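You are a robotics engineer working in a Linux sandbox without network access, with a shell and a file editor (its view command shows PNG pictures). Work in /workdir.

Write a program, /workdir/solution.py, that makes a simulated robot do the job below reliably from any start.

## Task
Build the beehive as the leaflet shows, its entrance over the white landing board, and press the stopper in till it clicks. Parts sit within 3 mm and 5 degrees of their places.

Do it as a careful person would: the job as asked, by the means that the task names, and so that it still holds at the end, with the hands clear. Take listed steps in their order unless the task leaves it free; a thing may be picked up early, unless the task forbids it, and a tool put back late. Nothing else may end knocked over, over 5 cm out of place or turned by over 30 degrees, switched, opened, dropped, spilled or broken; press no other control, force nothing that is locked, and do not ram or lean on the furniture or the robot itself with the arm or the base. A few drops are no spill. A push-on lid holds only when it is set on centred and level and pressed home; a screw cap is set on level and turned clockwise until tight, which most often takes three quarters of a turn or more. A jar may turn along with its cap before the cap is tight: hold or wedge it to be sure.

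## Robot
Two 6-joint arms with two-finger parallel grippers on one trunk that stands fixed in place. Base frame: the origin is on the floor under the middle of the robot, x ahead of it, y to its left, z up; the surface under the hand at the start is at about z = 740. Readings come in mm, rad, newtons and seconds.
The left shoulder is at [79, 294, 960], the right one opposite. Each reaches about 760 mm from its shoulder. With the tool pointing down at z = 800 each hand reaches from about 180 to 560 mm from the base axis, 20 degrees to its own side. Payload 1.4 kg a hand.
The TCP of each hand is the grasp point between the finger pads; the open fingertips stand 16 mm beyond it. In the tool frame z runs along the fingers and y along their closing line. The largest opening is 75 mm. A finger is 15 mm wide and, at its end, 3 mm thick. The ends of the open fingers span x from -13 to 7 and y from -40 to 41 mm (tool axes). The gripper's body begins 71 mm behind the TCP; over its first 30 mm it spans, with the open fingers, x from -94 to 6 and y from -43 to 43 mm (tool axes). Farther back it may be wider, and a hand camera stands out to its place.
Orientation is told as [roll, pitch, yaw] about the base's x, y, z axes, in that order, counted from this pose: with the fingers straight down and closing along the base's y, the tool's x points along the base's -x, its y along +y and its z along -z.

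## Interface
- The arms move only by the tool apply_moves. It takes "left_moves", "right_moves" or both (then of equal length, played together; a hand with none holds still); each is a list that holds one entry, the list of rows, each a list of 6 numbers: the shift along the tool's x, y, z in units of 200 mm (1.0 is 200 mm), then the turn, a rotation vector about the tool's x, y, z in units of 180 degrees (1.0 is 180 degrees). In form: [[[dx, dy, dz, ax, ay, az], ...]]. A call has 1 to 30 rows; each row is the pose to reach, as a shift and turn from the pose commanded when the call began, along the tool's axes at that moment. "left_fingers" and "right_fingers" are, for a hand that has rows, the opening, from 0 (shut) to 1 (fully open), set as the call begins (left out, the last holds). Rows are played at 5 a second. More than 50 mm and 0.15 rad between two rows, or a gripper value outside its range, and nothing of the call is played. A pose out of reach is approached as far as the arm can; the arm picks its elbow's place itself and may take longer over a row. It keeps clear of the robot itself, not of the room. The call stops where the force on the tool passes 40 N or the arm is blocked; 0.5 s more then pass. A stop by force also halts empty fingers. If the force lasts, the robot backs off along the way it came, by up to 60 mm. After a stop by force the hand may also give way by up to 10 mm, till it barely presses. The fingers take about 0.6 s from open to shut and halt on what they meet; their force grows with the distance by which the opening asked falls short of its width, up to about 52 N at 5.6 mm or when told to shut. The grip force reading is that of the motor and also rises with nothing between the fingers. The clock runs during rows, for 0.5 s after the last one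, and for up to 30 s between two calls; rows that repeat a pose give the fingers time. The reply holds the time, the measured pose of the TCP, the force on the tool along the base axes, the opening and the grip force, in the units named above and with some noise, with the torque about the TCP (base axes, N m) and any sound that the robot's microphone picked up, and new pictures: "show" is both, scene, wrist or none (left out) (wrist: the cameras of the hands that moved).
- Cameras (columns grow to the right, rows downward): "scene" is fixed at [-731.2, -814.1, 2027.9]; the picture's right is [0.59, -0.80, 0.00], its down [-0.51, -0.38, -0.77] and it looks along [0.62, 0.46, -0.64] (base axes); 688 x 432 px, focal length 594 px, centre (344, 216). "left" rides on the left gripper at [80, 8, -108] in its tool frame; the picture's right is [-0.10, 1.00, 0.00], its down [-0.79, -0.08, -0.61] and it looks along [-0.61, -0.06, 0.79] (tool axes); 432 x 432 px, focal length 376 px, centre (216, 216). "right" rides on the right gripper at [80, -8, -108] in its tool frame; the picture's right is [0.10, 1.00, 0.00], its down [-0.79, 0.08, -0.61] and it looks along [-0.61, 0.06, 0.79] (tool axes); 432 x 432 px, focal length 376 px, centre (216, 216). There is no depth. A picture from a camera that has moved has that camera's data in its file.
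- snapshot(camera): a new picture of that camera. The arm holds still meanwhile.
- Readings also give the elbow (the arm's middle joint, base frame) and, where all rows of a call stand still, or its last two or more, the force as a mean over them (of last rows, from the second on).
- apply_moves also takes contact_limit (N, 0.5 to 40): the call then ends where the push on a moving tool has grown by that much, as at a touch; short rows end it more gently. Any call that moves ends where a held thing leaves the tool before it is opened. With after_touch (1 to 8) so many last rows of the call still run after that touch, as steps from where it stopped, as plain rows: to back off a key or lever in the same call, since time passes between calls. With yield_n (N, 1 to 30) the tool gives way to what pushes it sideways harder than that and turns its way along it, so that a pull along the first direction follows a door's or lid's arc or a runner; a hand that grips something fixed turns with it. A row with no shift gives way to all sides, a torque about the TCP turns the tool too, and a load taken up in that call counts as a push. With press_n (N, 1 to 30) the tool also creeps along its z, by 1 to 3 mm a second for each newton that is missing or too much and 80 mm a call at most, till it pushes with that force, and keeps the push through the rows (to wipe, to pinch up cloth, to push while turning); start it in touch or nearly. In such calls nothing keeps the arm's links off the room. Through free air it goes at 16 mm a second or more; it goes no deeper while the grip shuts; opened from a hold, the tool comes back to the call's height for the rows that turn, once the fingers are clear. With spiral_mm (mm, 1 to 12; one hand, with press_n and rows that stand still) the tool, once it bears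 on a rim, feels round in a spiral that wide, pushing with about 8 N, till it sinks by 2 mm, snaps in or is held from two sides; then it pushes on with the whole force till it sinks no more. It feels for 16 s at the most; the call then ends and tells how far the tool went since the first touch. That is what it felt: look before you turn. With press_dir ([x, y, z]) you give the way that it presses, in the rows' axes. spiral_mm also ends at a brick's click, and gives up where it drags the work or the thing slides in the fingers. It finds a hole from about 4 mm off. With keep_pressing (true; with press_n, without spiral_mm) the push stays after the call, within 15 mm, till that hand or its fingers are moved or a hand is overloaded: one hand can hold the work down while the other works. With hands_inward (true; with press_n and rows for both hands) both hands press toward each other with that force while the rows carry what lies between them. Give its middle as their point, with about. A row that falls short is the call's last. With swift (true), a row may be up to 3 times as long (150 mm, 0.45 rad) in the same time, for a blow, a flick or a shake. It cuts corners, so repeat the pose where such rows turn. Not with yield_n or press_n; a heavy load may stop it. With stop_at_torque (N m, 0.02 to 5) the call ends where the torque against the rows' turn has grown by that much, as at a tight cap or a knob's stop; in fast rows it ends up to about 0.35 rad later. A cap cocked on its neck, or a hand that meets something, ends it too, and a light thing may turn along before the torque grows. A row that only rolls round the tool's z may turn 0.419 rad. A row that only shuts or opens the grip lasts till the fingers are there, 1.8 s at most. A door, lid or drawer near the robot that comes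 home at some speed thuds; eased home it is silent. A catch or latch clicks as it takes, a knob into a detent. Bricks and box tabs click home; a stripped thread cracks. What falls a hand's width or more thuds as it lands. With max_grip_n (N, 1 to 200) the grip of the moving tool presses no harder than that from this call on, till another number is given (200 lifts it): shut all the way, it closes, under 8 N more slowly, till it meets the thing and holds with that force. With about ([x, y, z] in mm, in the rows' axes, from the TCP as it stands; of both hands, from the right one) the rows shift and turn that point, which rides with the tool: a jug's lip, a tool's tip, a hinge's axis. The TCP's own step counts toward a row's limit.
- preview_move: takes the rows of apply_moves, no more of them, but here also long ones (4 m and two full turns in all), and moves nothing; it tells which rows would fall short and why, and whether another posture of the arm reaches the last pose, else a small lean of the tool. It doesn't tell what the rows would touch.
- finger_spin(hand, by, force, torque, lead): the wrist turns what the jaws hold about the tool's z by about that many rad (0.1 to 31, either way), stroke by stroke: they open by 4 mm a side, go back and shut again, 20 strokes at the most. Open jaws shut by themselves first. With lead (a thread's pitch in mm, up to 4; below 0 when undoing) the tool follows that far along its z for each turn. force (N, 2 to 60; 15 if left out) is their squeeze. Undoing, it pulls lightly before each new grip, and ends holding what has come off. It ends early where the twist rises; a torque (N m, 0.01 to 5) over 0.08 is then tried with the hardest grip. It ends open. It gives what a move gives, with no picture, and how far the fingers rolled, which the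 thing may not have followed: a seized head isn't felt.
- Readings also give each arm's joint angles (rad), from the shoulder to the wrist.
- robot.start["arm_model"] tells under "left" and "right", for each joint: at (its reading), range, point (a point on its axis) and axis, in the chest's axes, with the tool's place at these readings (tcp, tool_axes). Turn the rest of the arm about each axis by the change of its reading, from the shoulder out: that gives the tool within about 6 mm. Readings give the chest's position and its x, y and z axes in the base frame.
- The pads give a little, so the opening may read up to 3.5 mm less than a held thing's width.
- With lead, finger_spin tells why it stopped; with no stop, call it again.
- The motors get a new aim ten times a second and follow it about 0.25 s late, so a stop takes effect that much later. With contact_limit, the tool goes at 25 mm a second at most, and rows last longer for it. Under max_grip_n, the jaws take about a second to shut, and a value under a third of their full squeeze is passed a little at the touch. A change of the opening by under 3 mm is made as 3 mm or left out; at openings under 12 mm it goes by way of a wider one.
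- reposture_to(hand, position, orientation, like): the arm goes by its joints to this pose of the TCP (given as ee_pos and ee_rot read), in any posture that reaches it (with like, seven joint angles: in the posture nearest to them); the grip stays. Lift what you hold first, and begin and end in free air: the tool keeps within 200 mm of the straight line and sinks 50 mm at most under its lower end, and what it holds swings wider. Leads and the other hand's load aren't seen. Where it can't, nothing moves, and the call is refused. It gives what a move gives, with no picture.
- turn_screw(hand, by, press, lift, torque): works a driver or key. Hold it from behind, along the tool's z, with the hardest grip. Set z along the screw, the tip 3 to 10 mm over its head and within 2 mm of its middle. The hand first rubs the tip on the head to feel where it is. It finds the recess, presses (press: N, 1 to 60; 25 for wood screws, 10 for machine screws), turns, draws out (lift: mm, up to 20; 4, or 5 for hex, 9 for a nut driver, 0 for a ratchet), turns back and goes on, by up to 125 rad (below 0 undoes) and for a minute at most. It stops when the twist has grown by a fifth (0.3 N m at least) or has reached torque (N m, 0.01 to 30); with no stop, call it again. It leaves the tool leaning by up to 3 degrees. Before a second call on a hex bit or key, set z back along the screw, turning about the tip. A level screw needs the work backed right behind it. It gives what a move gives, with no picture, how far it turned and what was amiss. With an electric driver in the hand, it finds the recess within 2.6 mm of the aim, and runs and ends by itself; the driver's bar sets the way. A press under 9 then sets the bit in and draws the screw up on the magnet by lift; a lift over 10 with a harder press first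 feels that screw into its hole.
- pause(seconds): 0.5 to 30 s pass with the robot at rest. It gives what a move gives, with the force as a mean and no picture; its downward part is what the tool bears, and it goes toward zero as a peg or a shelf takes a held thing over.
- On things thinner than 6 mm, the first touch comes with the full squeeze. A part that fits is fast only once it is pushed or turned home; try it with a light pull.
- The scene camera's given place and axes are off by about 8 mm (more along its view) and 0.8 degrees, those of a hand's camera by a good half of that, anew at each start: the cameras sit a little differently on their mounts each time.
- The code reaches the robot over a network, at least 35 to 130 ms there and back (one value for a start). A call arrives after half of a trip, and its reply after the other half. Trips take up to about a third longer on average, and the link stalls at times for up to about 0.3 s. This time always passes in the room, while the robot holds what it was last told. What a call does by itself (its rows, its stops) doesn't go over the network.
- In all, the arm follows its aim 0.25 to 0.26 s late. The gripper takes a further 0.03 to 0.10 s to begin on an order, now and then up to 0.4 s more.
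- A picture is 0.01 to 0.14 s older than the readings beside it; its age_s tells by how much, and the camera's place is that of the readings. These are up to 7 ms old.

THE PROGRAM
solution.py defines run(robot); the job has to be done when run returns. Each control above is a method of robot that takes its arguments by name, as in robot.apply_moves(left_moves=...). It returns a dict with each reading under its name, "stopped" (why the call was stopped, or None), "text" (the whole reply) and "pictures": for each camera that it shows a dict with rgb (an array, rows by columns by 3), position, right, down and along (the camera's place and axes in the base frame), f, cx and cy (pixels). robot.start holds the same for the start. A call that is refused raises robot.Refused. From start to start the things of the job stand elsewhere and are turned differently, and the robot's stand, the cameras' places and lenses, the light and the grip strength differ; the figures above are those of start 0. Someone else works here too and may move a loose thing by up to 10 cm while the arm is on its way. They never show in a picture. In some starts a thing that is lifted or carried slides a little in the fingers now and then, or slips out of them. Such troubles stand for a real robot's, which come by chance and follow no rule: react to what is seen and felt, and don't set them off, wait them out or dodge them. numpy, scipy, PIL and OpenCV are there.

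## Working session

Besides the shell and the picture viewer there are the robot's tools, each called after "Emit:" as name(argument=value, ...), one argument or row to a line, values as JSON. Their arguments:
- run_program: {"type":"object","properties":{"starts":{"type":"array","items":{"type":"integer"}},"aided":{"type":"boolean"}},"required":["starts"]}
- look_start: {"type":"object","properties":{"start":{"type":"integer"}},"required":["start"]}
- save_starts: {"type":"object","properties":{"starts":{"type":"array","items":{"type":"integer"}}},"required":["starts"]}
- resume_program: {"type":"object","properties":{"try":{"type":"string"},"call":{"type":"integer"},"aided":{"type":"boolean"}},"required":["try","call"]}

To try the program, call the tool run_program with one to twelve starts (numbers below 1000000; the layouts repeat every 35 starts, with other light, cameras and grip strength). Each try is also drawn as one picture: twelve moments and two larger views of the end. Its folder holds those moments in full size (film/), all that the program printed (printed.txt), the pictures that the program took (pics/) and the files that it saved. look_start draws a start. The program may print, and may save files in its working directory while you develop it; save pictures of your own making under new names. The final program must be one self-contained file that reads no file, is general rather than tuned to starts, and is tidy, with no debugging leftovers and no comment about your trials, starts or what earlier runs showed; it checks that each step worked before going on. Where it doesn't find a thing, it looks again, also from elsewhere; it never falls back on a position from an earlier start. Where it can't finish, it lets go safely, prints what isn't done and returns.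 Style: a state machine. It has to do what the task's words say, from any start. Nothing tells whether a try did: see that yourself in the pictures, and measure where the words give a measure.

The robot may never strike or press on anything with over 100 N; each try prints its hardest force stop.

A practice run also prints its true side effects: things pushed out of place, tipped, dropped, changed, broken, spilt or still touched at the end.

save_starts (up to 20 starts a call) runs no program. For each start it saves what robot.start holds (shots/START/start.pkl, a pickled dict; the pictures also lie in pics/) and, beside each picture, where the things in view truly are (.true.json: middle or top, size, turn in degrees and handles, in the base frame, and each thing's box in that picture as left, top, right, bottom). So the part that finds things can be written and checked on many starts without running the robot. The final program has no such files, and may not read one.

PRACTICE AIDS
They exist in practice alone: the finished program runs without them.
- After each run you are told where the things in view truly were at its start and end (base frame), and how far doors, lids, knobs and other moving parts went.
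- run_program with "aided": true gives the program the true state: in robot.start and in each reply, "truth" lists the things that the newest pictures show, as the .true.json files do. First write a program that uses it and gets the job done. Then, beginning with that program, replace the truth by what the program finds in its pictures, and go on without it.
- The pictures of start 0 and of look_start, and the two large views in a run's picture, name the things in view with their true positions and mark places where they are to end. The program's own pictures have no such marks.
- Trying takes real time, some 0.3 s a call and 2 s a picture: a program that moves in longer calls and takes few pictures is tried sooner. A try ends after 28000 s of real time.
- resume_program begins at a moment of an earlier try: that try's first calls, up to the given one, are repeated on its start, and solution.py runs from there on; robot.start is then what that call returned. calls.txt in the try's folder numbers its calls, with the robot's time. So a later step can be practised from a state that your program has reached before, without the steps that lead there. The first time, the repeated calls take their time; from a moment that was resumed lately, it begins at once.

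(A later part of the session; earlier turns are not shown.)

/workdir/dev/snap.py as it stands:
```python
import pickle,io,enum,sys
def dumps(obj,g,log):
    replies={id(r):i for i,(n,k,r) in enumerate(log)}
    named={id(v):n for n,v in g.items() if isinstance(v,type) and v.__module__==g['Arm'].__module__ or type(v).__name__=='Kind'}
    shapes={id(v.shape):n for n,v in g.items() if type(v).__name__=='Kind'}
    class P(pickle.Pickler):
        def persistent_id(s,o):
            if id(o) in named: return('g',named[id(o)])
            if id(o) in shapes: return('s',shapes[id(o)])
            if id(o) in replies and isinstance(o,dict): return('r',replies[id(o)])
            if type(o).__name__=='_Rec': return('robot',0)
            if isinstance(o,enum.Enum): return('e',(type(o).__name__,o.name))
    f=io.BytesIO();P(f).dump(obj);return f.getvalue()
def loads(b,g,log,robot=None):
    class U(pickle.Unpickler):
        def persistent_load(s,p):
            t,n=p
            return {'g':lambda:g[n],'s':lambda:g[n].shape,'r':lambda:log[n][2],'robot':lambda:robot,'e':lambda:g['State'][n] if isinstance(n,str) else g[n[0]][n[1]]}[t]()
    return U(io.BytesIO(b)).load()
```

```bash
cd /workdir; cat dev/src/h_task.py
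```

```text
# ---------------------------------------------------------------- the job

# Where each hand looks over the table: x, y, z, bearing, tilt in degrees. The first is its place of rest.
SURVEY = {
    "left": ((215, 520, 985, 0.2, 0), (320, 540, 1005, 0.15, 8), (370, 340, 1005, 0, 8),
             (235, 340, 985, 0, -3), (235, 110, 985, -0.1, -3), (350, 110, 1005, -0.1, 8)),
    "right": ((225, -430, 985, 0, -2), (370, -430, 1005, 0, 8), (370, -250, 1005, 0, 8),
              (235, -250, 985, 0, -3), (225, -80, 985, 0.15, -2), (330, -70, 1005, 0.1, 8)),
}
# Offsets of the tries to find a seat's mouth: along the camera's view, where it is least sure, and across.
FEELS = np.array([(0, 0), (0, 0), (-1.7, 0), (1.7, 0), (0, 1.5), (0, -1.5), (-3.2, 0), (3.2, 0)])
PRESS_FORCES = {SPOUT: (4.5,), STOPPER: (14, 20, 25, 30, 35, 39, 43)}
TOW_FORCE = 0.8
SEAT_PLAY = np.array([0.6, 0.6, 0.15, 0.002, 0.002, 0.007])


class State(enum.Enum):
    SURVEY = "survey"
    CHOOSE = "choose"
    FIND = "find"
    EXAMINE = "examine"
    TOW = "tow"
    APPROACH = "approach"
    GRASP = "grasp"
    CARRY = "carry"
    ALIGN = "align"
    INSERT = "insert"
    PARK = "park"
    RELEASE = "release"
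    CHECK = "check"
    PRESS = "press"
    LOST = "lost"
    FINISH = "finish"


# How often one step may come to these states. The hands are empty in all of them.
PATIENCE = {State.FIND: 5, State.EXAMINE: 10, State.TOW: 6, State.APPROACH: 14, State.PRESS: 5}


class Builder:
    """The state machine. Each state is a method that returns the next one."""

    def __init__(self, robot):
        self.scene = Scene(robot)
        self.belief, self.planner = self.scene.belief, Planner(self.scene)
        self.part = self.leg = self.view = None
        self.begin_step()

    def run(self, state=State.SURVEY):
        while state is not None:
            DEBUG and TRACE(self, state)
            self.visits[state] += 1
            if self.visits[state] > PATIENCE.get(state, np.inf):
                state = State.FINISH
            state = getattr(self, state.value)()

    def begin_step(self):
        self.visits, self.feels = collections.Counter(), 0
        self.grips_tried, self.eyes_tried, self.places_tried = [], [], []

    def steps_left(self):
        return ASSEMBLY[len(self.scene.hive()) - 1:]

    # ---- moves

    @staticmethod
    def post(arm, number):
        *place, bearing, tilt = SURVEY[arm.side][number]
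        return solve_joints(arm.root, tool_pose(place, bearing, rad(tilt))) + arm.errors[0]

    def retire(self, arm):
        """Take an arm to its place of rest."""
        for _ in range(3):
            if norm(arm.joints - self.post(arm, 0)) > 0.2:
                arm.follow(self.planner.path(arm, self.post(arm, 0), arm.opening)[0])
                arm.rest()

    def travel(self, arm, joints, opening=None, show=False):
        """Take an arm anywhere, with the other one out of the way. Tells whether it got there."""
        joints = arm.within_limits(joints)
        self.retire(self.scene.other(arm))
        for _ in range(2):
            path, free = self.planner.path(arm, joints, max(arm.opening, opening or 0))
            if not free:
                break
            arm.follow(path, 0.7 if arm.load else 1.0, opening=opening, show=show)
            if arm.load and not self.holding():
                break
            if norm(arm.joints - joints) < 0.12:
                return True
        return False

    @staticmethod
    def line(arm, tool, count=12):
        """Joint angles along the straight way from where the tool is to a pose."""
        step = as_step(inv(arm.pose) @ tool)
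        tools = np.array([arm.pose @ as_pose(share * step) for share in np.linspace(0, 1, count + 1)[1:]])
        return arm.within_limits(arm.solve(tools))

    def reach(self, arm, tool, tolerance=np.inf):
        """Go straight to a pose close by and come to rest there."""
        path = self.line(arm, tool)
        arm.follow(path, 0.35)
        for _ in range(3):
            arm.settle(path[-1], show=True)
            if norm(arm.pose[:3, 3] - tool[:3, 3]) < tolerance:
                break

    def withdraw(self, arm):
        """Draw the fingers up and away, and look at what they leave."""
        arm.follow(self.line(arm, shift(HOVER * upward(arm.pose)) @ arm.pose), 0.35, show=True)
        return self.look(arm)

    def look(self, arm):
        """Study the arm's newest picture. Gives what it tells of the part in hand or in question."""
        if arm.side not in arm.reply["pictures"]:
            arm.play([arm.aim], show=True)
        if arm.side not in arm.reply["pictures"]:
            return Verdict.HIDDEN
        self.view = self.scene.observe(arm, [self.part, self.scene.top()])
        return self.view.verdicts[self.part]

    def look_at(self, distance, merit=None):
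        """Look at where the part is, or was, from a side not yet tried."""
        target = carry(self.part.pose, self.part.shape.bounds()).mean(0)
        arm, joints = self.planner.viewpoint(target, distance, merit, self.eyes_tried)
        if arm is None:
            return Verdict.HIDDEN
        self.eyes_tried.append((chain(arm.parent.pose, joints)[-1] @ arm.camera.local)[:3, 3])
        return self.look(arm) if self.travel(arm, joints, FULL_OPENING, show=True) else Verdict.HIDDEN

    def holding(self):
        return abs(self.leg.arm.opening - self.leg.width + 1) < 5

    def depth(self):
        """How far the part has to travel into the place that it is bound for."""
        return 0 if self.leg.base is WORLD else self.part.kind.depth

    def misplacement(self, goal):
        """The part's shift and turn from a pose, leaving out a turn that makes no difference."""
        gap = inv(goal) @ self.part.pose
        turns = self.part.kind.turns
        spare = np.round(heading(gap) * turns / (2 * np.pi)) * 2 * np.pi / turns if turns else heading(gap)
        return as_step(gap @ turn(Z, -spare))

    def shortfall(self):
        """How far the part still has to go into its seat."""
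        return -self.misplacement(self.leg.goal())[:3] @ self.part.kind.entry

    def tool_for(self, back):
        """The tool's pose that holds the part so far back from its goal."""
        return shift(-back * self.leg.way(self.part.kind)) @ self.leg.goal() @ inv(self.part.local)

    def ease(self, back, force, aside=np.zeros(3), hold=6, **options):
        """Take the part to so far back from its goal with rocking joints, and then push it on."""
        arm, tool = self.leg.arm, shift(aside) @ self.tool_for(back)
        path = self.line(arm, tool, 3 + int(norm(tool[:3, 3] - arm.pose[:3, 3]) / 3))
        pushes = np.r_[np.zeros(len(path)), np.minimum(np.arange(1, hold + 4) / hold, 1)]
        arm.sway(np.vstack([path, [path[-1]] * (hold + 3)]), [1.7] * (len(path) + hold) + [1.3, 0.8, 0],
                 np.outer(pushes, force * self.leg.way(self.part.kind)), **options)

    # ---- states

    def survey(self):
        """Look over the whole table with both hands."""
        views = []
        for arm in self.scene.arms[::-1]:
            for number, post in enumerate(SURVEY[arm.side]):
                self.travel(arm, self.post(arm, number), FULL_OPENING if post[-1] > 5 else 0, show=True)
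                if arm.side in arm.reply["pictures"]:
                    views.append(View(arm))
        present = [(arm.motors, arm.sense) for arm in self.scene.arms]
        self.scene.digest_survey(views)
        for arm, (motors, arm.sense) in zip(self.scene.arms, present):
            arm.arrive(motors)
        return State.CHOOSE

    def choose(self):
        """Pick the next part and plan how to carry it."""
        if not self.steps_left():
            return State.FINISH
        kind, taker, seat = self.steps_left()[0]
        parts = [thing for thing in self.scene.things if thing.kind is kind and not thing.seated]
        for self.part in (self.scene.top(), max(parts, key=lambda thing: thing.known)):
            if not self.part.known:
                return State.FIND
            if not self.part.facing_known():
                return State.EXAMINE
        base = next(thing for thing in self.scene.hive() if thing.kind is taker)
        self.leg = self.planner.first_leg(self.part, base, shift(seat), self.grips_tried)
        if self.leg is None:
            return State.TOW
        DEBUG and print(self.leg.arm.side, 'tilt %.0f' % np.degrees(TILTS[self.leg.choice[1] % len(TILTS)]), 'hold', self.leg.choice[1] // len(TILTS), 'to', 'seat' if self.leg.base else self.leg.place[:2, 3])
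        return State.APPROACH

    def find(self):
        """Look round where the part last was, then over the whole table."""
        part, attempt = self.part, self.visits[State.FIND]
        for distance in (300, 330, 250) if part.pose[Z, 3] > 0 else ():
            if self.look_at(distance) is Verdict.SEEN:
                self.eyes_tried = []
                return State.CHOOSE
        for arm in sorted(self.scene.arms, key=lambda arm: (arm.hand > 0) == (part in self.scene.small)):
            for number in range(len(SURVEY[arm.side])):
                aside = np.array([0.15, 0, 0, 0, 0, 0]) * (-1) ** attempt
                self.travel(arm, self.post(arm, number) + aside, FULL_OPENING * (attempt % 2), show=True)
                if self.look(arm) is Verdict.SEEN:
                    return State.CHOOSE
        part.fallen = not part.seated
        return State.CHOOSE

    def examine(self):
        """Look at a part from where its pegs and its ends show."""
        def ends_on(eye):
            return 3 * abs(unit(carry(inv(self.part.pose), eye[None])[0])[Y])

        self.look_at(260, ends_on)
        return State.CHOOSE

    def tow(self):
        """Draw a part that no grip reaches nearer, with the shut fingertips bearing lightly behind it."""
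        part, before = self.part, self.part.pose
        arm, tool, pull = self.planner.puller(part)
        if arm is None or not self.travel(arm, arm.solve(lift(35) @ tool), 0, show=True):
            part.known = False
            return State.FIND
        for height in (14, 8):
            if self.look(arm) is not Verdict.SEEN or norm((part.pose - before)[:3, 3]) > 12:
                return State.CHOOSE
            DEBUG and print('  seen', (part.pose - before)[:3, 3])
            hook = shift((part.pose - before)[:3, 3]) @ tool
            self.reach(arm, lift(height) @ hook)
        for tool in (hook, shift(pull / 3) @ hook, shift(2 * pull / 3) @ hook, shift(pull) @ hook):
            path = self.line(arm, tool)
            arm.follow(path + arm.give(path[-1], -TOW_FORCE * AXES[Z]), 0.15, show=True)
        arm.follow(self.line(arm, lift(35) @ tool), 0.3, show=True)
        self.belief.restart(part, shift(pull) @ part.pose, ON_TABLE)
        self.look(arm)
        return State.CHOOSE

    def approach(self):
        """Bring the open fingers round the part, making sure at each stop that it is still there."""
        arm, part, grip = self.leg.arm, self.part, self.leg.grip
        before, up, confirmed = part.pose, upward(part.pose @ grip), False
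        clear = min(((carry(before, part.shape.points) - (before @ grip)[:3, 3]) @ up).max() + 24, HOVER)
        if not self.travel(arm, arm.solve(shift(HOVER * up) @ before @ grip), self.leg.width + OPEN_GAP, show=True):
            self.grips_tried.append(self.leg.choice)
            return State.CHOOSE
        for height in (clear, 0):
            verdict = self.look(arm)
            moved = as_step(inv(before) @ part.pose)
            DEBUG and print('  seen', verdict.name, moved * D6)
            if not part.known or norm(moved[:3]) > 12 or part.kind.turns and abs(moved[5]) > 0.2:
                return State.CHOOSE
            confirmed = verdict is Verdict.SEEN or confirmed and verdict is Verdict.HIDDEN
            if not (height or confirmed):
                self.grips_tried.append(self.leg.choice)
                part.known = False
                return State.FIND
            if not part.kind.turns:
                self.belief.reframe(part, turn(Z, -moved[5]))
            self.reach(arm, shift(height * up) @ part.pose @ grip, np.inf if height else 2.2)
        return State.GRASP

    def grasp(self):
        """Shut the fingers, lift the part and see how it lies in them."""
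        arm, part, grip = self.leg.arm, self.part, self.leg.grip
        verdict = self.look(arm)
        between = part.known and norm((part.pose @ grip)[:3, 3] - arm.pose[:3, 3]) < 6
        DEBUG and print('  off grip', verdict.name, as_step(inv(part.pose @ grip) @ arm.pose) * D6)
        if between:
            arm.set_fingers(0)
        if not (between and self.holding()):
            self.grips_tried.append(self.leg.choice)
            arm.set_fingers(self.leg.width + OPEN_GAP)
            self.scene.unsettle(part)
            self.withdraw(arm)
            return State.CHOOSE
        self.scene.take(arm, part, grip)
        DEBUG and setattr(self, 'local', part.local)
        overhang = 5 - TRUNK.distance(carry(lift(35) @ part.pose, part.shape.points)).min()
        if overhang > 0:
            arm.follow(self.line(arm, shift([overhang, 0, 2]) @ arm.pose), 0.2)
        arm.follow(self.line(arm, lift(35) @ arm.pose), 0.3, show=True)
        if not self.holding():
            return State.LOST
        verdict, self.feels = self.look(arm), 0
        DEBUG and print('  in hand', verdict.name, arm.opening, as_step(part.local @ inv(self.local)) * D6)
        return State.PARK if verdict is Verdict.AMISS and self.visits[State.PARK] < 2 else State.CARRY

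    def carry(self):
        """Take the part over its goal, by way of a place from which to see that the hive is still there."""
        arm, scene, goal = self.leg.arm, self.scene, self.leg.goal()
        hover = lift(30) @ self.tool_for(self.depth() + 8)
        if self.leg.base is WORLD:
            if not self.travel(arm, arm.solve(hover)) and self.holding():
                if self.visits[State.PARK] < 8:
                    return State.PARK
                arm.follow(self.planner.path(arm, arm.solve(hover), arm.opening)[0], 0.3)
            return State.ALIGN if self.holding() else State.LOST
        lookout = self.planner.lookout(self.view, hover)
        arrived = self.travel(arm, arm.solve(lookout), show=True)
        if not self.holding():
            return State.LOST
        verdict = self.look(arm)
        verdicts = [self.view.verdicts.get(thing) for thing in scene.large if thing.seated]
        DEBUG and print('  carried', arrived, (lookout - hover)[:3, 3], verdict.name, [v.name[0] for v in verdicts], as_step(inv(goal) @ self.leg.goal()) * D6)
        if Verdict.SEEN not in verdicts and set(verdicts) != {Verdict.HIDDEN} and self.visits[State.PARK] < 2:
            scene.top().known = False
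        if not (arrived and scene.top().known and scene.top().facing_known() and self.planner.allows(self.leg)):
            return State.PARK
        if norm(self.leg.goal()[:3, 3] - goal[:3, 3]) > 15 and self.visits[State.CARRY] < 20:
            return State.CARRY
        if lookout is not hover:
            arrived = self.travel(arm, arm.solve(lift(30) @ self.tool_for(self.depth() + 8)))
        if not self.holding():
            return State.LOST
        return State.ALIGN if arrived else State.PARK

    def align(self):
        """Hold the part just short of its seat, and measure it and the hive in one picture."""
        arm, kind, back = self.leg.arm, self.part.kind, self.depth() + (6 if self.leg.base is WORLD else 4)
        rise = self.planner.rise_to_see(arm, self.tool_for(back))
        arm.follow(self.line(arm, lift(rise) @ self.tool_for(back)), 0.3)
        for _ in range(4):
            arm.settle(arm.within_limits(arm.solve(lift(rise) @ self.tool_for(back))), show=True)
            if not self.holding():
                return State.LOST
            verdict = self.look(arm)
            error = self.misplacement(lift(rise) @ self.leg.goal())
            DEBUG and print('  align', rise or '', verdict.name[0], self.leg.base and self.view.verdicts[self.leg.base].name[0], error * D6, '+-', np.sqrt(np.diag(self.belief.doubt(self.leg.base, self.part)))[:3], TRUTH(self))
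            if self.leg.base is WORLD:
                return State.INSERT
            if not self.scene.top().known:
                return State.PARK
            if norm(np.cross(error[:3], kind.entry)) < 2.5 and norm(error[3:]) < 0.02:
                break
            if norm(error[:3]) > back + 8 or norm(error[3:]) > 0.08:
                arm.follow(self.line(arm, lift(rise + 12) @ self.tool_for(back + 4)), 0.3)
        if rise:
            arm.follow(self.line(arm, self.tool_for(back)), 0.2)
            arm.settle(arm.solve(self.tool_for(back)))
        return State.INSERT if self.planner.allows(self.leg) else State.PARK

    def insert(self):
        """Feel for the seat's mouth with a light push; once the part is in it, take it home."""
        arm, kind = self.leg.arm, self.part.kind
        if self.leg.base is WORLD:
            self.ease(-1, 2 + 10 * kind.mass, hold=2)
            return State.RELEASE
        force, way = 4.0 if kind.entry[Z] else 2.0, self.leg.way(kind)
        across = unit(np.cross(way, arm.pose[:3, 3] - arm.camera.pose[:3, 3]))
        self.ease(kind.depth - 3, force, FEELS[self.feels] @ np.array([np.cross(across, way), across]))
        DEBUG and print('  mouth', self.misplacement(self.leg.goal()) * D6, TRUTH(self))
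        if self.holding() and self.shortfall() < kind.depth - 3:
            self.ease(0 if kind.entry[Z] else -2, max(force, 3) + 10 * kind.mass, hold=3, show=True)
            self.look(arm)
            DEBUG and print('  home', self.misplacement(self.leg.goal()) * D6, TRUTH(self))
            if self.holding() and self.shortfall() < (3 if kind.back is None else kind.depth / 2):
                return State.RELEASE
        if not self.holding():
            return State.LOST
        self.feels += 1
        return State.ALIGN if self.feels < len(FEELS) else State.PARK

    def park(self):
        """Put the held part down on the table, to take it anew."""
        arm = self.leg.arm
        if self.shortfall() < self.depth() + 6 and norm(self.misplacement(self.leg.goal())[:3]) < 30:
            arm.follow(self.line(arm, shift(-self.depth() * self.leg.way(self.part.kind)) @ arm.pose), 0.3)
        self.grips_tried.append(self.leg.choice)
        self.leg = self.planner.parking(self.leg, self.places_tried)
        self.places_tried.append(self.leg.place[:3, 3])
        return State.CARRY

    def release(self):
        """Let go of the part without dragging it."""
        arm, part = self.leg.arm, self.part
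        self.belief.rehang(part, self.leg.base)
        arm.load = None
        arm.arrive(arm.motors)
        arm.sway([arm.joints] * 4, [1.2, 1.0, 0.6, 0])
        arm.set_fingers(self.leg.width + RELEASE_GAP)
        if self.leg.base is WORLD:
            gap = part.pose @ inv(self.leg.place)
            pose = turn(Z, heading(gap)) @ self.leg.place
            pose[:2, 3] = part.pose[:2, 3]
            self.belief.restart(part, pose, ON_TABLE / [5, 5, 1, 1, 1, 3])
            part.known = np.degrees(lean(pose)).round() in part.kind.rests
            part.fallen = lean(pose) > 0.01
        else:
            self.belief.loosen(part, [1, 1, 1.5, 0.02, 0.02, 0.02])
        self.withdraw(arm)
        return State.CHOOSE if self.leg.base is WORLD else State.CHECK

    def check(self):
        """Measure the released part against its seat."""
        part, kind, leg = self.part, self.part.kind, self.leg
        verdicts, outward = [self.view.verdicts.get(part)], unit(1.5 * AXES[Z] - leg.way(kind))
        while len(verdicts) < 4 and Verdict.SEEN not in verdicts:
            verdicts.append(self.look_at(220, lambda eye: 8 * unit(eye - part.pose[:3, 3]) @ outward))
        error = self.misplacement(leg.goal())
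        DEBUG and print('  check', [v.name[0] for v in verdicts], error * D6, TRUTH(self))
        if Verdict.SEEN not in verdicts and Verdict.GONE in verdicts:
            return State.LOST
        aside = norm(np.cross(error[:3], kind.entry))
        if kind.back is None:
            if self.shortfall() > 3.5 or aside > 4 or norm(error[3:]) * part.shape.radius() > 5:
                self.belief.rehang(part, WORLD)
                part.fallen = True
                return State.CHOOSE
            self.belief.absorb(leg.base, part, part.local @ inv(as_pose(error)), np.diag(SEAT_PLAY ** -2), np.zeros(6))
        elif self.shortfall() > kind.depth - 3 or aside > 6:
            return State.LOST
        elif kind is STOPPER and not any(arm.clicked for arm in self.scene.arms):
            return State.PRESS
        elif kind is SPOUT and self.shortfall() > 1.5 + 0.4 * self.visits[State.PRESS]:
            return State.PRESS
        part.seated, part.fallen = True, False
        self.begin_step()
        for arm in self.scene.arms:
            arm.clicked = False
        return State.CHOOSE

    def press(self):
        """Push the part home with the shut fingertips; the stopper harder and harder, till it clicks."""
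        part, way = self.part, self.leg.way(self.part.kind)

        def spot():
            return carry(part.pose, np.array([part.kind.back]))[0]

        arm, tool = self.planner.pusher(spot(), way, max(PRESS_FORCES[part.kind]))
        if arm is None:
            return State.CHECK
        DEBUG and print('  pusher', arm.side, 'tilt %.0f' % np.degrees(lean(tool @ DOWN)))
        touch = shift(-spot()) @ tool
        if not self.travel(arm, arm.solve(shift(spot() - 15 * way + (0, 0, 30)) @ touch), 0, show=True):
            return State.CHECK
        self.look(arm)
        self.reach(arm, shift(spot() - 12 * way) @ touch)
        self.look(arm)
        self.reach(arm, shift(spot() - 3 * way) @ touch, 1.5)
        joints, pushed = arm.solve(shift(spot() + self.shortfall() * way) @ touch), 0
        for force in PRESS_FORCES[part.kind]:
            whole = arm.sway([joints] * 7, [1.0] * 6 + [0], np.outer(np.r_[np.linspace(pushed, force, 6), force], way), show=True)
            pushed = force * whole
            DEBUG and print('  press', force, as_step(inv(shift(spot()) @ touch) @ arm.pose) * D6, arm.reply[arm.side + '_ft_force'])
            if arm.clicked or not whole:
                break
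        arm.sway([joints] * 8, [0] * 8, np.outer(np.linspace(pushed, 0, 8), way))
        arm.follow(self.line(arm, shift(spot() - 12 * way) @ touch), 0.3)
        self.belief.loosen(part, 2 * abs(np.r_[way, 0, 0, 0]))
        self.withdraw(arm)
        return State.CHECK

    def lost(self):
        """The part has left the fingers or its seat: it has to be found again."""
        part, arm = self.part, self.leg.arm
        under = [carry(thing.pose, thing.shape.points)[:, Z].max() for thing in self.scene.large
                 if thing is not part and norm(thing.pose[:2, 3] - part.pose[:2, 3]) < 70]
        self.belief.restart(part, shift([*part.pose[:2, 3], max(under + [TABLE])]), ON_TABLE)
        arm.load, part.known, part.fallen = None, False, True
        arm.arrive(arm.motors)
        arm.set_fingers(self.leg.width + OPEN_GAP)
        self.withdraw(arm)
        return State.CHOOSE

    def finish(self):
        """Take the hands clear, and tell what is left undone."""
        for arm in self.scene.arms:
            self.retire(arm)
        for kind, _, _ in self.steps_left():
            print("Not done:", kind.name, "is not in its place.")
        return None


def run(robot):
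    Builder(robot).run()
```

```bash
cd /workdir; cat dev/src/g_planner.py dev/harness.py
```

```text
# ---------------------------------------------------------------- planning

TILTS = rad(np.array([-24, -16, -8, 0, 7, 14, 18, 22, 28, 35, 42, 48, 54]))
HOVER = 55.0
OPEN_GAP, RELEASE_GAP = 18.0, 9.0
TRAVEL_ROOM = 28.0
LEG_COST = 3.0
LOOKOUTS = np.array(sorted([(reach * np.cos(angle), reach * np.sin(angle), rise) for reach in (50, 100, 150, 200, 250)
                            for angle in rad(np.arange(0, 360, 30)) for rise in (15, -45, -100)], key=norm))
STAGING_SPOTS = np.array([(x, y, TABLE) for x in range(230, 610, 25) for y in range(-400, 620, 25)], float)


@dataclass
class Grips:
    """Ways to hold a part: the tool's poses in its frame, its widths there, and what speaks against each."""
    poses: np.ndarray
    widths: np.ndarray
    penalties: np.ndarray


def grips_at(holds):
    """The grips at some holds, with the fingers in every tilt."""
    grips = []
    for (place, bearing, width, penalty), tilt in itertools.product(holds, TILTS):
        ahead = PAD[Z] * np.sin(tilt) - PAD[X] * np.cos(tilt)
        drop = 16 * np.cos(tilt) + max(7 * np.sin(tilt), -5 * np.sin(tilt))
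        grips.append((shift(place) @ turn(Z, bearing) @ tool_pose([-ahead, 0, drop], 0, tilt), width,
                      penalty + (tilt / rad(28)) ** 2))
    return Grips(*map(np.array, zip(*grips)))


def grips_round(kind):
    """The grips from all round the middle of a part that has toppled."""
    poses = [shift(kind.core) @ tool_pose(np.zeros(3), np.pi / 2, tilt) @ shift([0, 0, -11])
             for tilt in rad(np.arange(0, 360, 6))]
    return Grips(np.array(poses), np.full(len(poses), kind.holds[0][2]), np.zeros(len(poses)))


def upward(tool):
    """The way in which open fingers come free of what they stand round."""
    return unit(np.cross(np.cross(tool[..., :3, Y], AXES[Z]), tool[..., :3, Y]))


@dataclass
class Leg:
    """One carry of a part: to its seat, or else to a free place on the table."""
    arm: Arm
    grip: np.ndarray        # the tool's pose in the part's frame
    width: float            # the part's width between the fingers
    base: Thing             # the part that takes it, or WORLD
    place: np.ndarray       # its pose in that frame
    choice: tuple           # the numbers of the arm and of the grip

    def goal(self):
        return self.place if self.base is WORLD else self.base.pose @ self.place

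    def way(self, kind):
        """The direction in which a part enters its place."""
        return -AXES[Z] if self.base is WORLD else self.goal()[:3, :3] @ kind.entry


class Planner:
    """Chooses arms, grips, viewpoints and paths that keep clear of everything known."""

    def __init__(self, scene):
        self.scene = scene

    def obstacles(self, but=None):
        return [(TRUNK, np.eye(4))] + [(thing.shape, thing.pose) for thing in self.scene.things
                                       if thing is not but and thing.pose[Z, 3] > 0]

    def clearance(self, arm, joints, opening, obstacles, load=None):
        """The free room round an arm, its hand and its load in each of many postures."""
        frames = chain(arm.parent.pose, joints)
        hand = hand_points(min(opening, FULL_OPENING))
        # The robot keeps clear of itself by its own readings.
        as_read = carry(chain(arm.root, arm.to_motors(joints))[-1], hand[:, :3])
        own = TRUNK.distance(as_read.reshape(-1, 3)).reshape(as_read.shape[:2]).min(1) - 9
        if load is not None:
            hand = np.vstack([hand, np.pad(carry(load.local, load.shape.points[::2]), ((0, 0), (0, 1)))])
        centres, radii = arm_spheres(frames)
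        points = np.concatenate([centres[:, 3:], carry(frames[-1], hand[:, :3])], 1)
        radii = np.r_[radii[3:], hand[:, 3]]
        room = np.minimum(points[..., Z] - TABLE, 100 + radii)
        for shape, pose in obstacles:
            corners = carry(pose, cuboid(*shape.bounds()))
            near = np.all((points > corners.min(0) - 80) & (points < corners.max(0) + 80), axis=-1)
            if near.any():
                room[near] = np.minimum(room[near], shape.distance(carry(inv(pose), points[near])))
        return np.minimum((room - radii).min(1), own)

    def strain(self, arm, tools, opening, obstacles):
        """The cost of tool poses for an arm. The first axis runs along each one's way out."""
        joints = arm.solve(tools)
        margin = arm.margin(joints).min(0)
        fits = margin > 0.06
        room = np.full(margin.shape, -np.inf)
        if fits.any():
            room[fits] = self.clearance(arm, joints[:, fits].reshape(-1, 6), opening,
                                        obstacles).reshape(len(tools), -1).min(0)
        eyes = (tools[0] @ arm.camera.local)[:, :3, 3]
        blind = TRUNK.distance(0.65 * eyes + 0.35 * tools[0, :, :3, 3]) < 12
        cost = (2 * np.maximum(1 - margin / 0.3, 0) ** 2 + 0.05 * joints[0, :, 5] ** 2 + 0.3 * joints[0, :, 4] ** 2
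                + 1.5 * blind + np.where(room > 0, np.maximum(1 - room / 2, 0) / 2, 6 - room))
        return np.where(room > -2.5, cost, np.inf)

    def site(self, thing, pose, spins, grips, gap, way_in=None):
        """For each arm and grip, the cost of having a part at a pose, and the best of its spins there."""
        tools = pose @ spins[:, None] @ grips.poses
        ways = [height * upward(tools) for height in (0, HOVER / 2, HOVER)]
        ways += [] if way_in is None else [ways[0] + way_in, ways[0] + way_in + (0, 0, 30)]
        ways, slant = shift(np.array(ways)) @ tools, abs(tools[..., Z, Y])
        usable = (tools[..., Z, Z] < -0.55) & (slant < slant.min() + 0.3)
        obstacles = self.obstacles(thing) + [(thing.shape, pose)]
        costs = np.full((2,) + usable.shape, np.inf)
        for (hand, arm), width in itertools.product(enumerate(self.scene.arms), set(grips.widths)):
            these = usable & (grips.widths == width)
            if these.any():
                costs[hand][these] = self.strain(arm, ways[:, these], width + gap, obstacles)
        costs += grips.penalties / 2 + 10 * slant ** 2
        return costs.min(1), spins[costs.argmin(1)]

    def staging_poses(self, thing, stances, count):
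        """Poses on the table, well apart from one another, where a part could be put down."""
        room = np.min([shape.distance(carry(inv(pose), STAGING_SPOTS + (0, 0, 12)))
                       for shape, pose in self.obstacles(thing)], axis=0) - thing.shape.radius()
        room -= 30 * (norm(STAGING_SPOTS - self.scene.floor.pose[:3, 3], axis=1) < 150 + thing.shape.radius())
        merit = np.where(room > 18, np.minimum(room, 60) - abs(STAGING_SPOTS[:, Y]) / 4, -np.inf)
        merit[np.argmin(norm(STAGING_SPOTS - thing.pose[:3, 3], axis=1) - 3 * np.minimum(room, 20))] += 200
        merit[room.argmax()] = max(merit[room.argmax()], -200)
        spots = []
        while len(spots) < count and np.isfinite(merit.max()):
            spots.append(STAGING_SPOTS[merit.argmax()])
            merit[norm(STAGING_SPOTS - spots[-1], axis=1) < 60] = -np.inf
        yaws = np.arange(0, 2 * np.pi / max(thing.kind.turns, 1), rad(30))
        return [shift(spot) @ turn(Z, yaw) @ thing.kind.stance(stance) for spot in spots for stance in stances
                for yaw in (yaws if thing.kind.turns or stance else yaws[:1])]

    def first_leg(self, thing, base, seat, tried):
        """The first carry on the cheapest way of a part to its seat, or None if there is no way."""
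        kind, goal, toppled = thing.kind, base.pose @ seat, thing.toppled()
        grips, spins = grips_round(kind) if toppled else grips_at(kind.holds), kind.spins()
        way_in = -(kind.depth + 8) * goal[:3, :3] @ kind.entry
        sites = [self.site(thing, thing.pose, spins, grips, OPEN_GAP),
                 self.site(thing, goal, spins, grips, RELEASE_GAP, way_in)]
        for hand, grip in tried:
            sites[0][0][hand] += 0.5 + 1.2 * np.exp(-((np.arange(len(grips.poses)) - grip) / 3) ** 2)
        if np.isinf(sites[0][0]).all():
            return None
        places, rest = [thing.pose, seat], [np.inf, np.inf if toppled else 0.0]
        if (sites[0][0] + sites[1][0]).min() + rest[1] > LEG_COST + 0.5:
            for place in self.staging_poses(thing, kind.rests + kind.leans if toppled else (0,), 4 if toppled else 11):
                turned = lean(place) > 0.01 and not kind.turns
                sites.append(self.site(thing, place, spins[::12] if turned else spins, grips, OPEN_GAP))
                places.append(place)
                rest.append(LEG_COST + 10 * lean(place) if toppled and lean(place) < 0.5 else np.inf)
        costs, rest = np.array([cost for cost, _ in sites]), np.array(rest)
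        costs[1] *= 1.5
        legs = np.array([(cost + costs).min((1, 2)) for cost in costs]) + LEG_COST
        for _ in range(2):
            rest = np.minimum(rest, (legs + rest).min(1))
        stop = 1 + int((legs[0] + rest)[1:].argmin())
        DEBUG and print('  plan cost %.1f' % (legs[0, stop] + rest[stop]), end=' ')
        if not np.isfinite(legs[0, stop] + rest[stop]):
            return None
        hand, grip = np.unravel_index((costs[0] + costs[stop]).argmin(), costs[0].shape)
        here, there = sites[0][1][hand, grip], sites[stop][1][hand, grip]
        return Leg(self.scene.arms[hand], here @ grips.poses[grip], grips.widths[grip], base if stop == 1 else WORLD,
                   places[stop] @ there @ inv(here), (hand, grip))

    def allows(self, leg):
        """Whether the held part can reach the leg's goal as it now lies in the fingers."""
        arm, part = leg.arm, leg.arm.load
        backs = np.outer([0, -part.kind.depth - 4], leg.way(part.kind))
        joints = arm.solve(shift(backs) @ leg.goal() @ inv(part.local))
        room = self.clearance(arm, joints, arm.opening, self.obstacles(part))
        DEBUG and print('  allows margin %.2f room %.1f' % (arm.margin(joints).min(), room.min()))
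        return arm.margin(joints).min() > 0.025 and room.min() > -5

    @staticmethod
    def rise_to_see(arm, tool):
        """How far a loaded hand has to rise from a pose for its camera to see the load past the trunk."""
        for rise in range(0, 40, 4):
            pose = lift(rise) @ tool
            points = carry(pose @ arm.load.local, arm.load.shape.points)
            if TRUNK.hides((pose @ arm.camera.local)[:3, 3], points, -2).mean() < 0.15:
                break
        return rise

    def parking(self, leg, tried):
        """A leg that puts the held part down wherever it can as it now lies in the fingers."""
        part, hand = leg.arm.load, self.scene.arms.index(leg.arm)
        grips = Grips(inv(part.local)[None], np.array([leg.width]), np.zeros(1))
        choices = []
        for place in self.staging_poses(part, part.kind.rests, 12):
            costs, spins = self.site(part, place, part.kind.spins(), grips, OPEN_GAP)
            cost = (min(costs[hand, 0], 50) + norm(place[:2, 3] - part.pose[:2, 3]) / 300 + 3 * lean(place)
                    + sum(norm(place[:3, 3] - other) < 30 for other in tried))
            choices.append((cost, place @ spins[hand, 0]))
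        return Leg(leg.arm, grips.poses[0], leg.width, WORLD, min(choices, key=lambda choice: choice[0])[1], leg.choice)

    def pusher(self, spot, way, force):
        """An arm and the pose in which its shut fingertips touch a spot, fit to push it one way."""
        tools = np.array([tool_pose(spot, bearing, tilt) @ shift([-1, 0, -16])
                          for tilt in TILTS for bearing in rad(np.arange(0, 360, 15))])
        reach = ((carry(tools, cuboid((-5, -2, 16), (7, 2, 16))) - spot) @ way).max(1)
        tools = shift(-reach[:, None] * way) @ tools
        ways = shift(np.array([-4 * way, -15 * way, -15 * way + (0, 0, 30)]))
        choices = []
        for arm in self.scene.arms:
            for tool, cost in zip(tools, self.strain(arm, ways[:, None] @ tools, 0, self.obstacles())):
                give = arm.give(arm.solve(tool), force * way)
                choices.append((cost + 6 * norm(give) + 3 * lean(tool @ DOWN) ** 2, arm, tool))
        cost, arm, tool = min(choices, key=lambda choice: choice[0])
        return (arm, tool) if np.isfinite(cost) else (None, None)

    def puller(self, thing):
        """An arm, the pose of its shut fingertips behind a part's first wall, and a pull that draws it nearer."""
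        corners, obstacles = carry(thing.pose, np.vstack(thing.shape.hulls)), self.obstacles(thing)
        middle = np.r_[corners[:, :2].mean(0), corners[:, Z].max() - 2]
        arm = min(self.scene.arms, key=lambda arm: norm(arm.root[:3, 3] - middle))
        bearing = np.arctan2(*(middle - arm.root[:3, 3])[1::-1])
        ray = carry(shift(middle) @ turn(Z, bearing), np.outer(np.arange(-110, 110), AXES[X]))
        inside = thing.shape.distance(carry(inv(thing.pose), ray)) < 0
        walls, choices = np.flatnonzero(inside[:-1] & ~inside[1:]), [(np.inf, None, None)]
        for wall, beyond in itertools.product(walls[:1], (4, 0, -3, -6, -9)):
            tools = np.array([tool_pose(ray[wall + beyond], bearing, tilt) @ turn(Z, roll) @ shift([-1, 0, -16])
                              for tilt in rad(np.arange(0, 76, 2)) for roll in rad([0, -45, 45, -85, 85])])
            for length, aside in itertools.product((70, 40), rad([0, -25, 25])):
                pull = -length * turn(Z, bearing + aside)[:3, X]
                swept = np.vstack([corners + pull / 2, corners + pull])
                if min(shape.distance(carry(inv(pose), swept)).min() for shape, pose in obstacles) > 6:
                    ways = shift(np.array([0 * pull, pull / 2, pull, 35 * AXES[Z], pull + 35 * AXES[Z]]))
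                    costs = self.strain(arm, ways[:, None] @ tools, 0, obstacles) + 4 * tools[:, Z, Z]
                    choices.append((costs.min() + abs(aside) - length / 40 - beyond / 2, tools[costs.argmin()], pull))
        cost, tool, pull = min(choices, key=lambda choice: choice[0])
        DEBUG and tool is not None and print('  puller cost %.1f tilt %.0f' % (cost, np.degrees(lean(tool @ DOWN))), arm.solve(tool) * 57.3, pull, (tool @ shift([1, 0, 16]))[:3, 3] - middle)
        return (arm, tool, pull) if np.isfinite(cost) else (None, None, None)

    def path(self, arm, goal, opening):
        """Joint angles from where an arm stands to a goal (up, across and down), and whether that way is free."""
        ends = to_polar(np.array([arm.joints, goal]))
        obstacles, best = self.obstacles(arm.load), (-np.inf, None)
        for rise, pull in itertools.product((-400, 0, 25, 50, 80, 120, 160, 210, 260), (0, 70, 140, -70)):
            high = ends.copy()
            high[:, 2] = np.maximum(ends[:, 2], min(ends[:, 2].max() + rise, 330))
            reach = np.sqrt(np.maximum(512 ** 2 - high[:, 2] ** 2, 0))
            high[:, 1] = np.where(high[:, 2] > ends[:, 2], np.minimum(ends[:, 1], reach), ends[:, 1])
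            corners = np.array([ends[0], high[0], high.mean(0) - (0, pull, 0, 0, 0, 0), high[1], ends[1]])
            lengths = norm(np.diff(corners, axis=0) * (450, 1, 1, 250, 250, 120), axis=1) + 1e-6
            along = np.linspace(0, lengths.sum(), int(lengths.sum() / 14) + 3)
            polar = np.array([np.interp(along, np.r_[0, np.cumsum(lengths)], column) for column in corners.T]).T
            joints = arm.within_limits(from_polar(polar))
            room = self.clearance(arm, joints, opening, obstacles, arm.load)
            needed = np.minimum(np.minimum(room[0] + np.maximum(0.4 * along - 10, -1),
                                           room[-1] + np.maximum(0.4 * along[::-1] - 10, -1)), TRAVEL_ROOM)
            merit = np.minimum(room - needed, 0).min() - 0.002 * lengths.sum()
            if merit > best[0]:
                best = (merit, joints, np.all(room > np.minimum(needed, 0) - 2), room.min())
            if np.all(room >= needed):
                break
        DEBUG and best[0] < -5 and best[3] < 10 and print('  tight path %.1f room %.1f' % (best[0], best[3]), best[2])
        return best[1:3]

    def viewpoint(self, target, distance, merit=None, tried=()):
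        """An arm and its joint angles that bring a place into the free upper part of its picture."""
        choices = []
        for arm in self.scene.arms:
            ahead = carry(arm.camera.local, distance * unit(np.array([[0, -0.2, 1]])))[0]
            tools = np.array([tool_pose(target, bearing, tilt) @ shift(-ahead) for tilt in rad([-20, -5, 10, 25, 40])
                              for bearing in rad(np.arange(0, 360, 15))])
            joints = arm.solve(tools)
            tools, joints = tools[arm.margin(joints) > 0.08], joints[arm.margin(joints) > 0.08]
            rooms = self.clearance(arm, joints, FULL_OPENING, self.obstacles()) if len(joints) else []
            for tool, posture, room in zip(tools, joints, rooms):
                eye = (tool @ arm.camera.local)[:3, 3]
                hidden = sum(shape.hides(carry(inv(pose), eye[None])[0], carry(inv(pose), target[None]), -5)[0]
                             for shape, pose in self.obstacles() if shape.distance(carry(inv(pose), target[None])) > 8)
                cost = (0.3 * norm(posture - arm.joints) + lean(tool @ DOWN) + max(25 - room, 0) / 5 + 3 * hidden
                        + sum(2 * np.exp(-norm(eye - other) / 60) for other in tried) - (merit(eye) if merit else 0))
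                if room > 8:
                    choices.append((cost, arm, posture))
        return min(choices, key=lambda choice: choice[0])[1:] if choices else (None, None)

    def lookout(self, view, tool):
        """The pose nearest to a given one from which a loaded hand's camera sees enough of the hive."""
        arm, load = view.arm, view.arm.load
        tools = shift(LOOKOUTS) @ tool
        joints = arm.solve(tools)
        free = (arm.margin(joints) > 0.08) & (self.clearance(arm, joints, arm.opening, self.obstacles(load), load) > 14)
        for pose in [tool, *tools[free]]:
            back = inv(pose @ arm.camera.local)
            placed = [(thing.shape, back @ thing.pose) for thing in self.scene.large if thing.seated]
            others = [(load.shape, back @ pose @ load.local), (TRUNK, back)]
            for k, (shape, seen) in enumerate(placed):
                points = view.outline(shape, seen, others + placed[:k] + placed[k + 1:])[0]
                if len(points) > 30 and (len(points) / len(view.outline(shape, seen)[0])
                                         > 0.04 + least_share(carry(seen, points)[:, Z].mean(), True)):
                    return pose
        return tool


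# ---------------------------------------------------------------- DEV HARNESS
import pickle as _pk, time as _tm, traceback as _tb, sys as _sys, os as _os, glob as _gl
_sys.path.insert(0, '/workdir/dev')
import snap as _snap
np.set_printoptions(precision=1, suppress=True, linewidth=200)
D6 = np.array([1, 1, 1, 57.3, 57.3, 57.3])
KN = [k.name for k, _, _ in ASSEMBLY] + ["hive floor"]
class _Rec:
    def __init__(s, robot):
        s.r = robot; s.start = robot.start; s.Refused = robot.Refused; s.log = [('start', {}, robot.start)]; s.truth = {}; s._note(robot.start); s.snaps = {}; s.b = None
    def _note(s, r):
        got = {}
        for t in r.get('truth') or []: got.setdefault(t['name'], []).append(t)
        b = getattr(s, 'b', None) if 'b' in s.__dict__ else None
        for n, ts in got.items():
            s.__dict__.setdefault('ever', {}).setdefault(n, [])
            for t in ts:
                if b is not None and s.ever[n] and n in KN and min([norm(np.subtract(t['centre'], u)) for u in s.ever[n]] + [999]) > 4 and not any(a.load and a.load.kind.name == n for a in b.scene.arms) and not any(u.kind.name == n for u in b.scene.hive()[1:]) and not (b.leg and b.leg.base and b.part.kind.name == n and norm(b.leg.goal()[:2, 3] - t['centre'][:2]) < 8):
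                    print('   ELSEWHERE call', len(s.log) - 1, n, t['centre'], t['yaw'], t['tilt'], 'was', s.ever[n][-1:])
                if not s.ever[n] or min(norm(np.subtract(t['centre'], u)) for u in s.ever[n]) > 1: s.ever[n].append(t['centre'])
        s.truth.update(got); s.fresh = got; s.clock = r.get('clock')
    def __getattr__(s, n):
        def f(**k):
            try: r = getattr(s.r, n)(**k)
            except s.Refused as e:
                s.log.append((n, k, str(e))); print('   REFUSED', e); raise
            s.log.append((n, k, r)); s._note(r)
            t = [l for l in r['text'].split('\n') if ('of reach' in l or not l.startswith(('left', 'right', 'chest', 'clock'))) and l.strip()]
            t = [l.replace('hand out of reach, approached as far as the arm can', 'OOR').replace('the commanded pose is now the measured one', '')[:130] for l in t if not l.startswith('stops so far')]
            if t: print('   NOTE call', len(s.log) - 1, *t)
            return r
        return f
View.__getstate__ = lambda s: {k: (np.packbits(v) if k == 'blocked' else v) for k, v in s.__dict__.items() if k not in ('rgb', 'tint', 'grain')}
View.__setstate__ = lambda s, d: s.__dict__.update(d, blocked=np.unpackbits(d['blocked']).reshape(432, 432) > 0)
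_observe = Scene.observe
def _obs(self, arm, *a, **k):
    if REC.b is not None: REC.snaps['look', len(REC.log) - 1] = _snap.dumps((REC.b, arm, a), globals(), REC.log)
    return _observe(self, arm, *a, **k)
Scene.observe = _obs
def _resume(robot):
    if not robot.start['clock']: return None
    for d in open('/workdir/dev/resume.txt').read().split():
        d = '/workdir/runs/' + d; log = _pk.load(open(d + '/log.pkl', 'rb')); snaps = _pk.load(open(d + '/snaps.pkl', 'rb'))
        c = [(abs(log[i][2]['clock'] - robot.start['clock']) + sum(norm(np.subtract(log[i][2][s + '_ee_pos'], robot.start[s + '_ee_pos'])) for s in ('left', 'right')), i) for k, i in snaps if k == 'state']
        e, i = min(c)
        if e < 12:
            print('resumed', d, i, round(e, 1)); REC.log[:] = log[:i + 1]
            for n, k, r in REC.log: isinstance(r, dict) and REC._note(r)
            return _snap.loads(snaps['state', i], globals(), REC.log, REC)
    raise Exception('no snapshot')
def run(robot):
    global REC
    REC = _Rec(robot); out = _sys.stdout; _sys.stdout = open('out.txt', 'w', buffering=1); t = _tm.time()
    try:
        got = _resume(robot)
        if got: got[0].run(got[1])
        else: Builder(REC).run()
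    except Exception: _tb.print_exc(file=_sys.stdout)
    print('real', round(_tm.time() - t), 'cpu', round(_tm.process_time()), 'sim', REC.clock, 'calls', len(REC.log), 'pics', sum(len(r.get('pictures') or {}) for n, k, r in REC.log if isinstance(r, dict)))
    _sys.stdout = out; _pk.dump(REC.log, open('log.pkl', 'wb')); _pk.dump(REC.snaps, open('snaps.pkl', 'wb'))
    print(''.join(open('out.txt').readlines()[-2:])[-200:])

DEBUG = 1
def TRACE(b, state):
    REC.b = b; i = len(REC.log) - 1
    if ('state', i) not in REC.snaps: REC.snaps['state', i] = _snap.dumps((b, state), globals(), REC.log)
    print('%s #%d t=%.0f %s' % (state.name, i, REC.clock, b.part.kind.name if b.part and state.name == 'APPROACH' else ''))
    if len(REC.log) > 900: raise Exception('too long')
def TRUTH(b):
    try:
        ts = REC.fresh.get(b.part.kind.name); base = REC.truth[b.leg.base.kind.name][0]
        t = min(ts, key=lambda t: norm(np.subtract(t['centre'], b.part.pose[:3, 3])))
        def P(t): return shift(np.r_[t['centre'][:2], t['centre'][2] - t['size'][2] / 2]) @ turn(Z, rad(t['yaw'])) @ shift([0, {'hive floor': 15, 'entrance spout': 1}.get(t['name'], 0), 0])
        Pb = P(base); Pb = min((Pb @ turn(Z, k * np.pi) for k in (0, 1)), key=lambda p: norm(p[:3, :3] - b.leg.base.pose[:3, :3]))
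        return '| true %s yaw %d tilt %s' % ((inv(b.leg.place) @ inv(Pb) @ P(t))[:3, 3].round(1), (t['yaw'] - base['yaw'] + 90) % 180 - 90, t.get('tilt'))
    except Exception as e: return ''
_TRACE = TRACE
def TRACE(b, state):
    _TRACE(b, state)
    stop = open('/workdir/dev/stop.txt').read().split()
    if stop and state.name == stop[0] and len(REC.log) > int(stop[1]): raise SystemExit_()
class SystemExit_(Exception): pass
```

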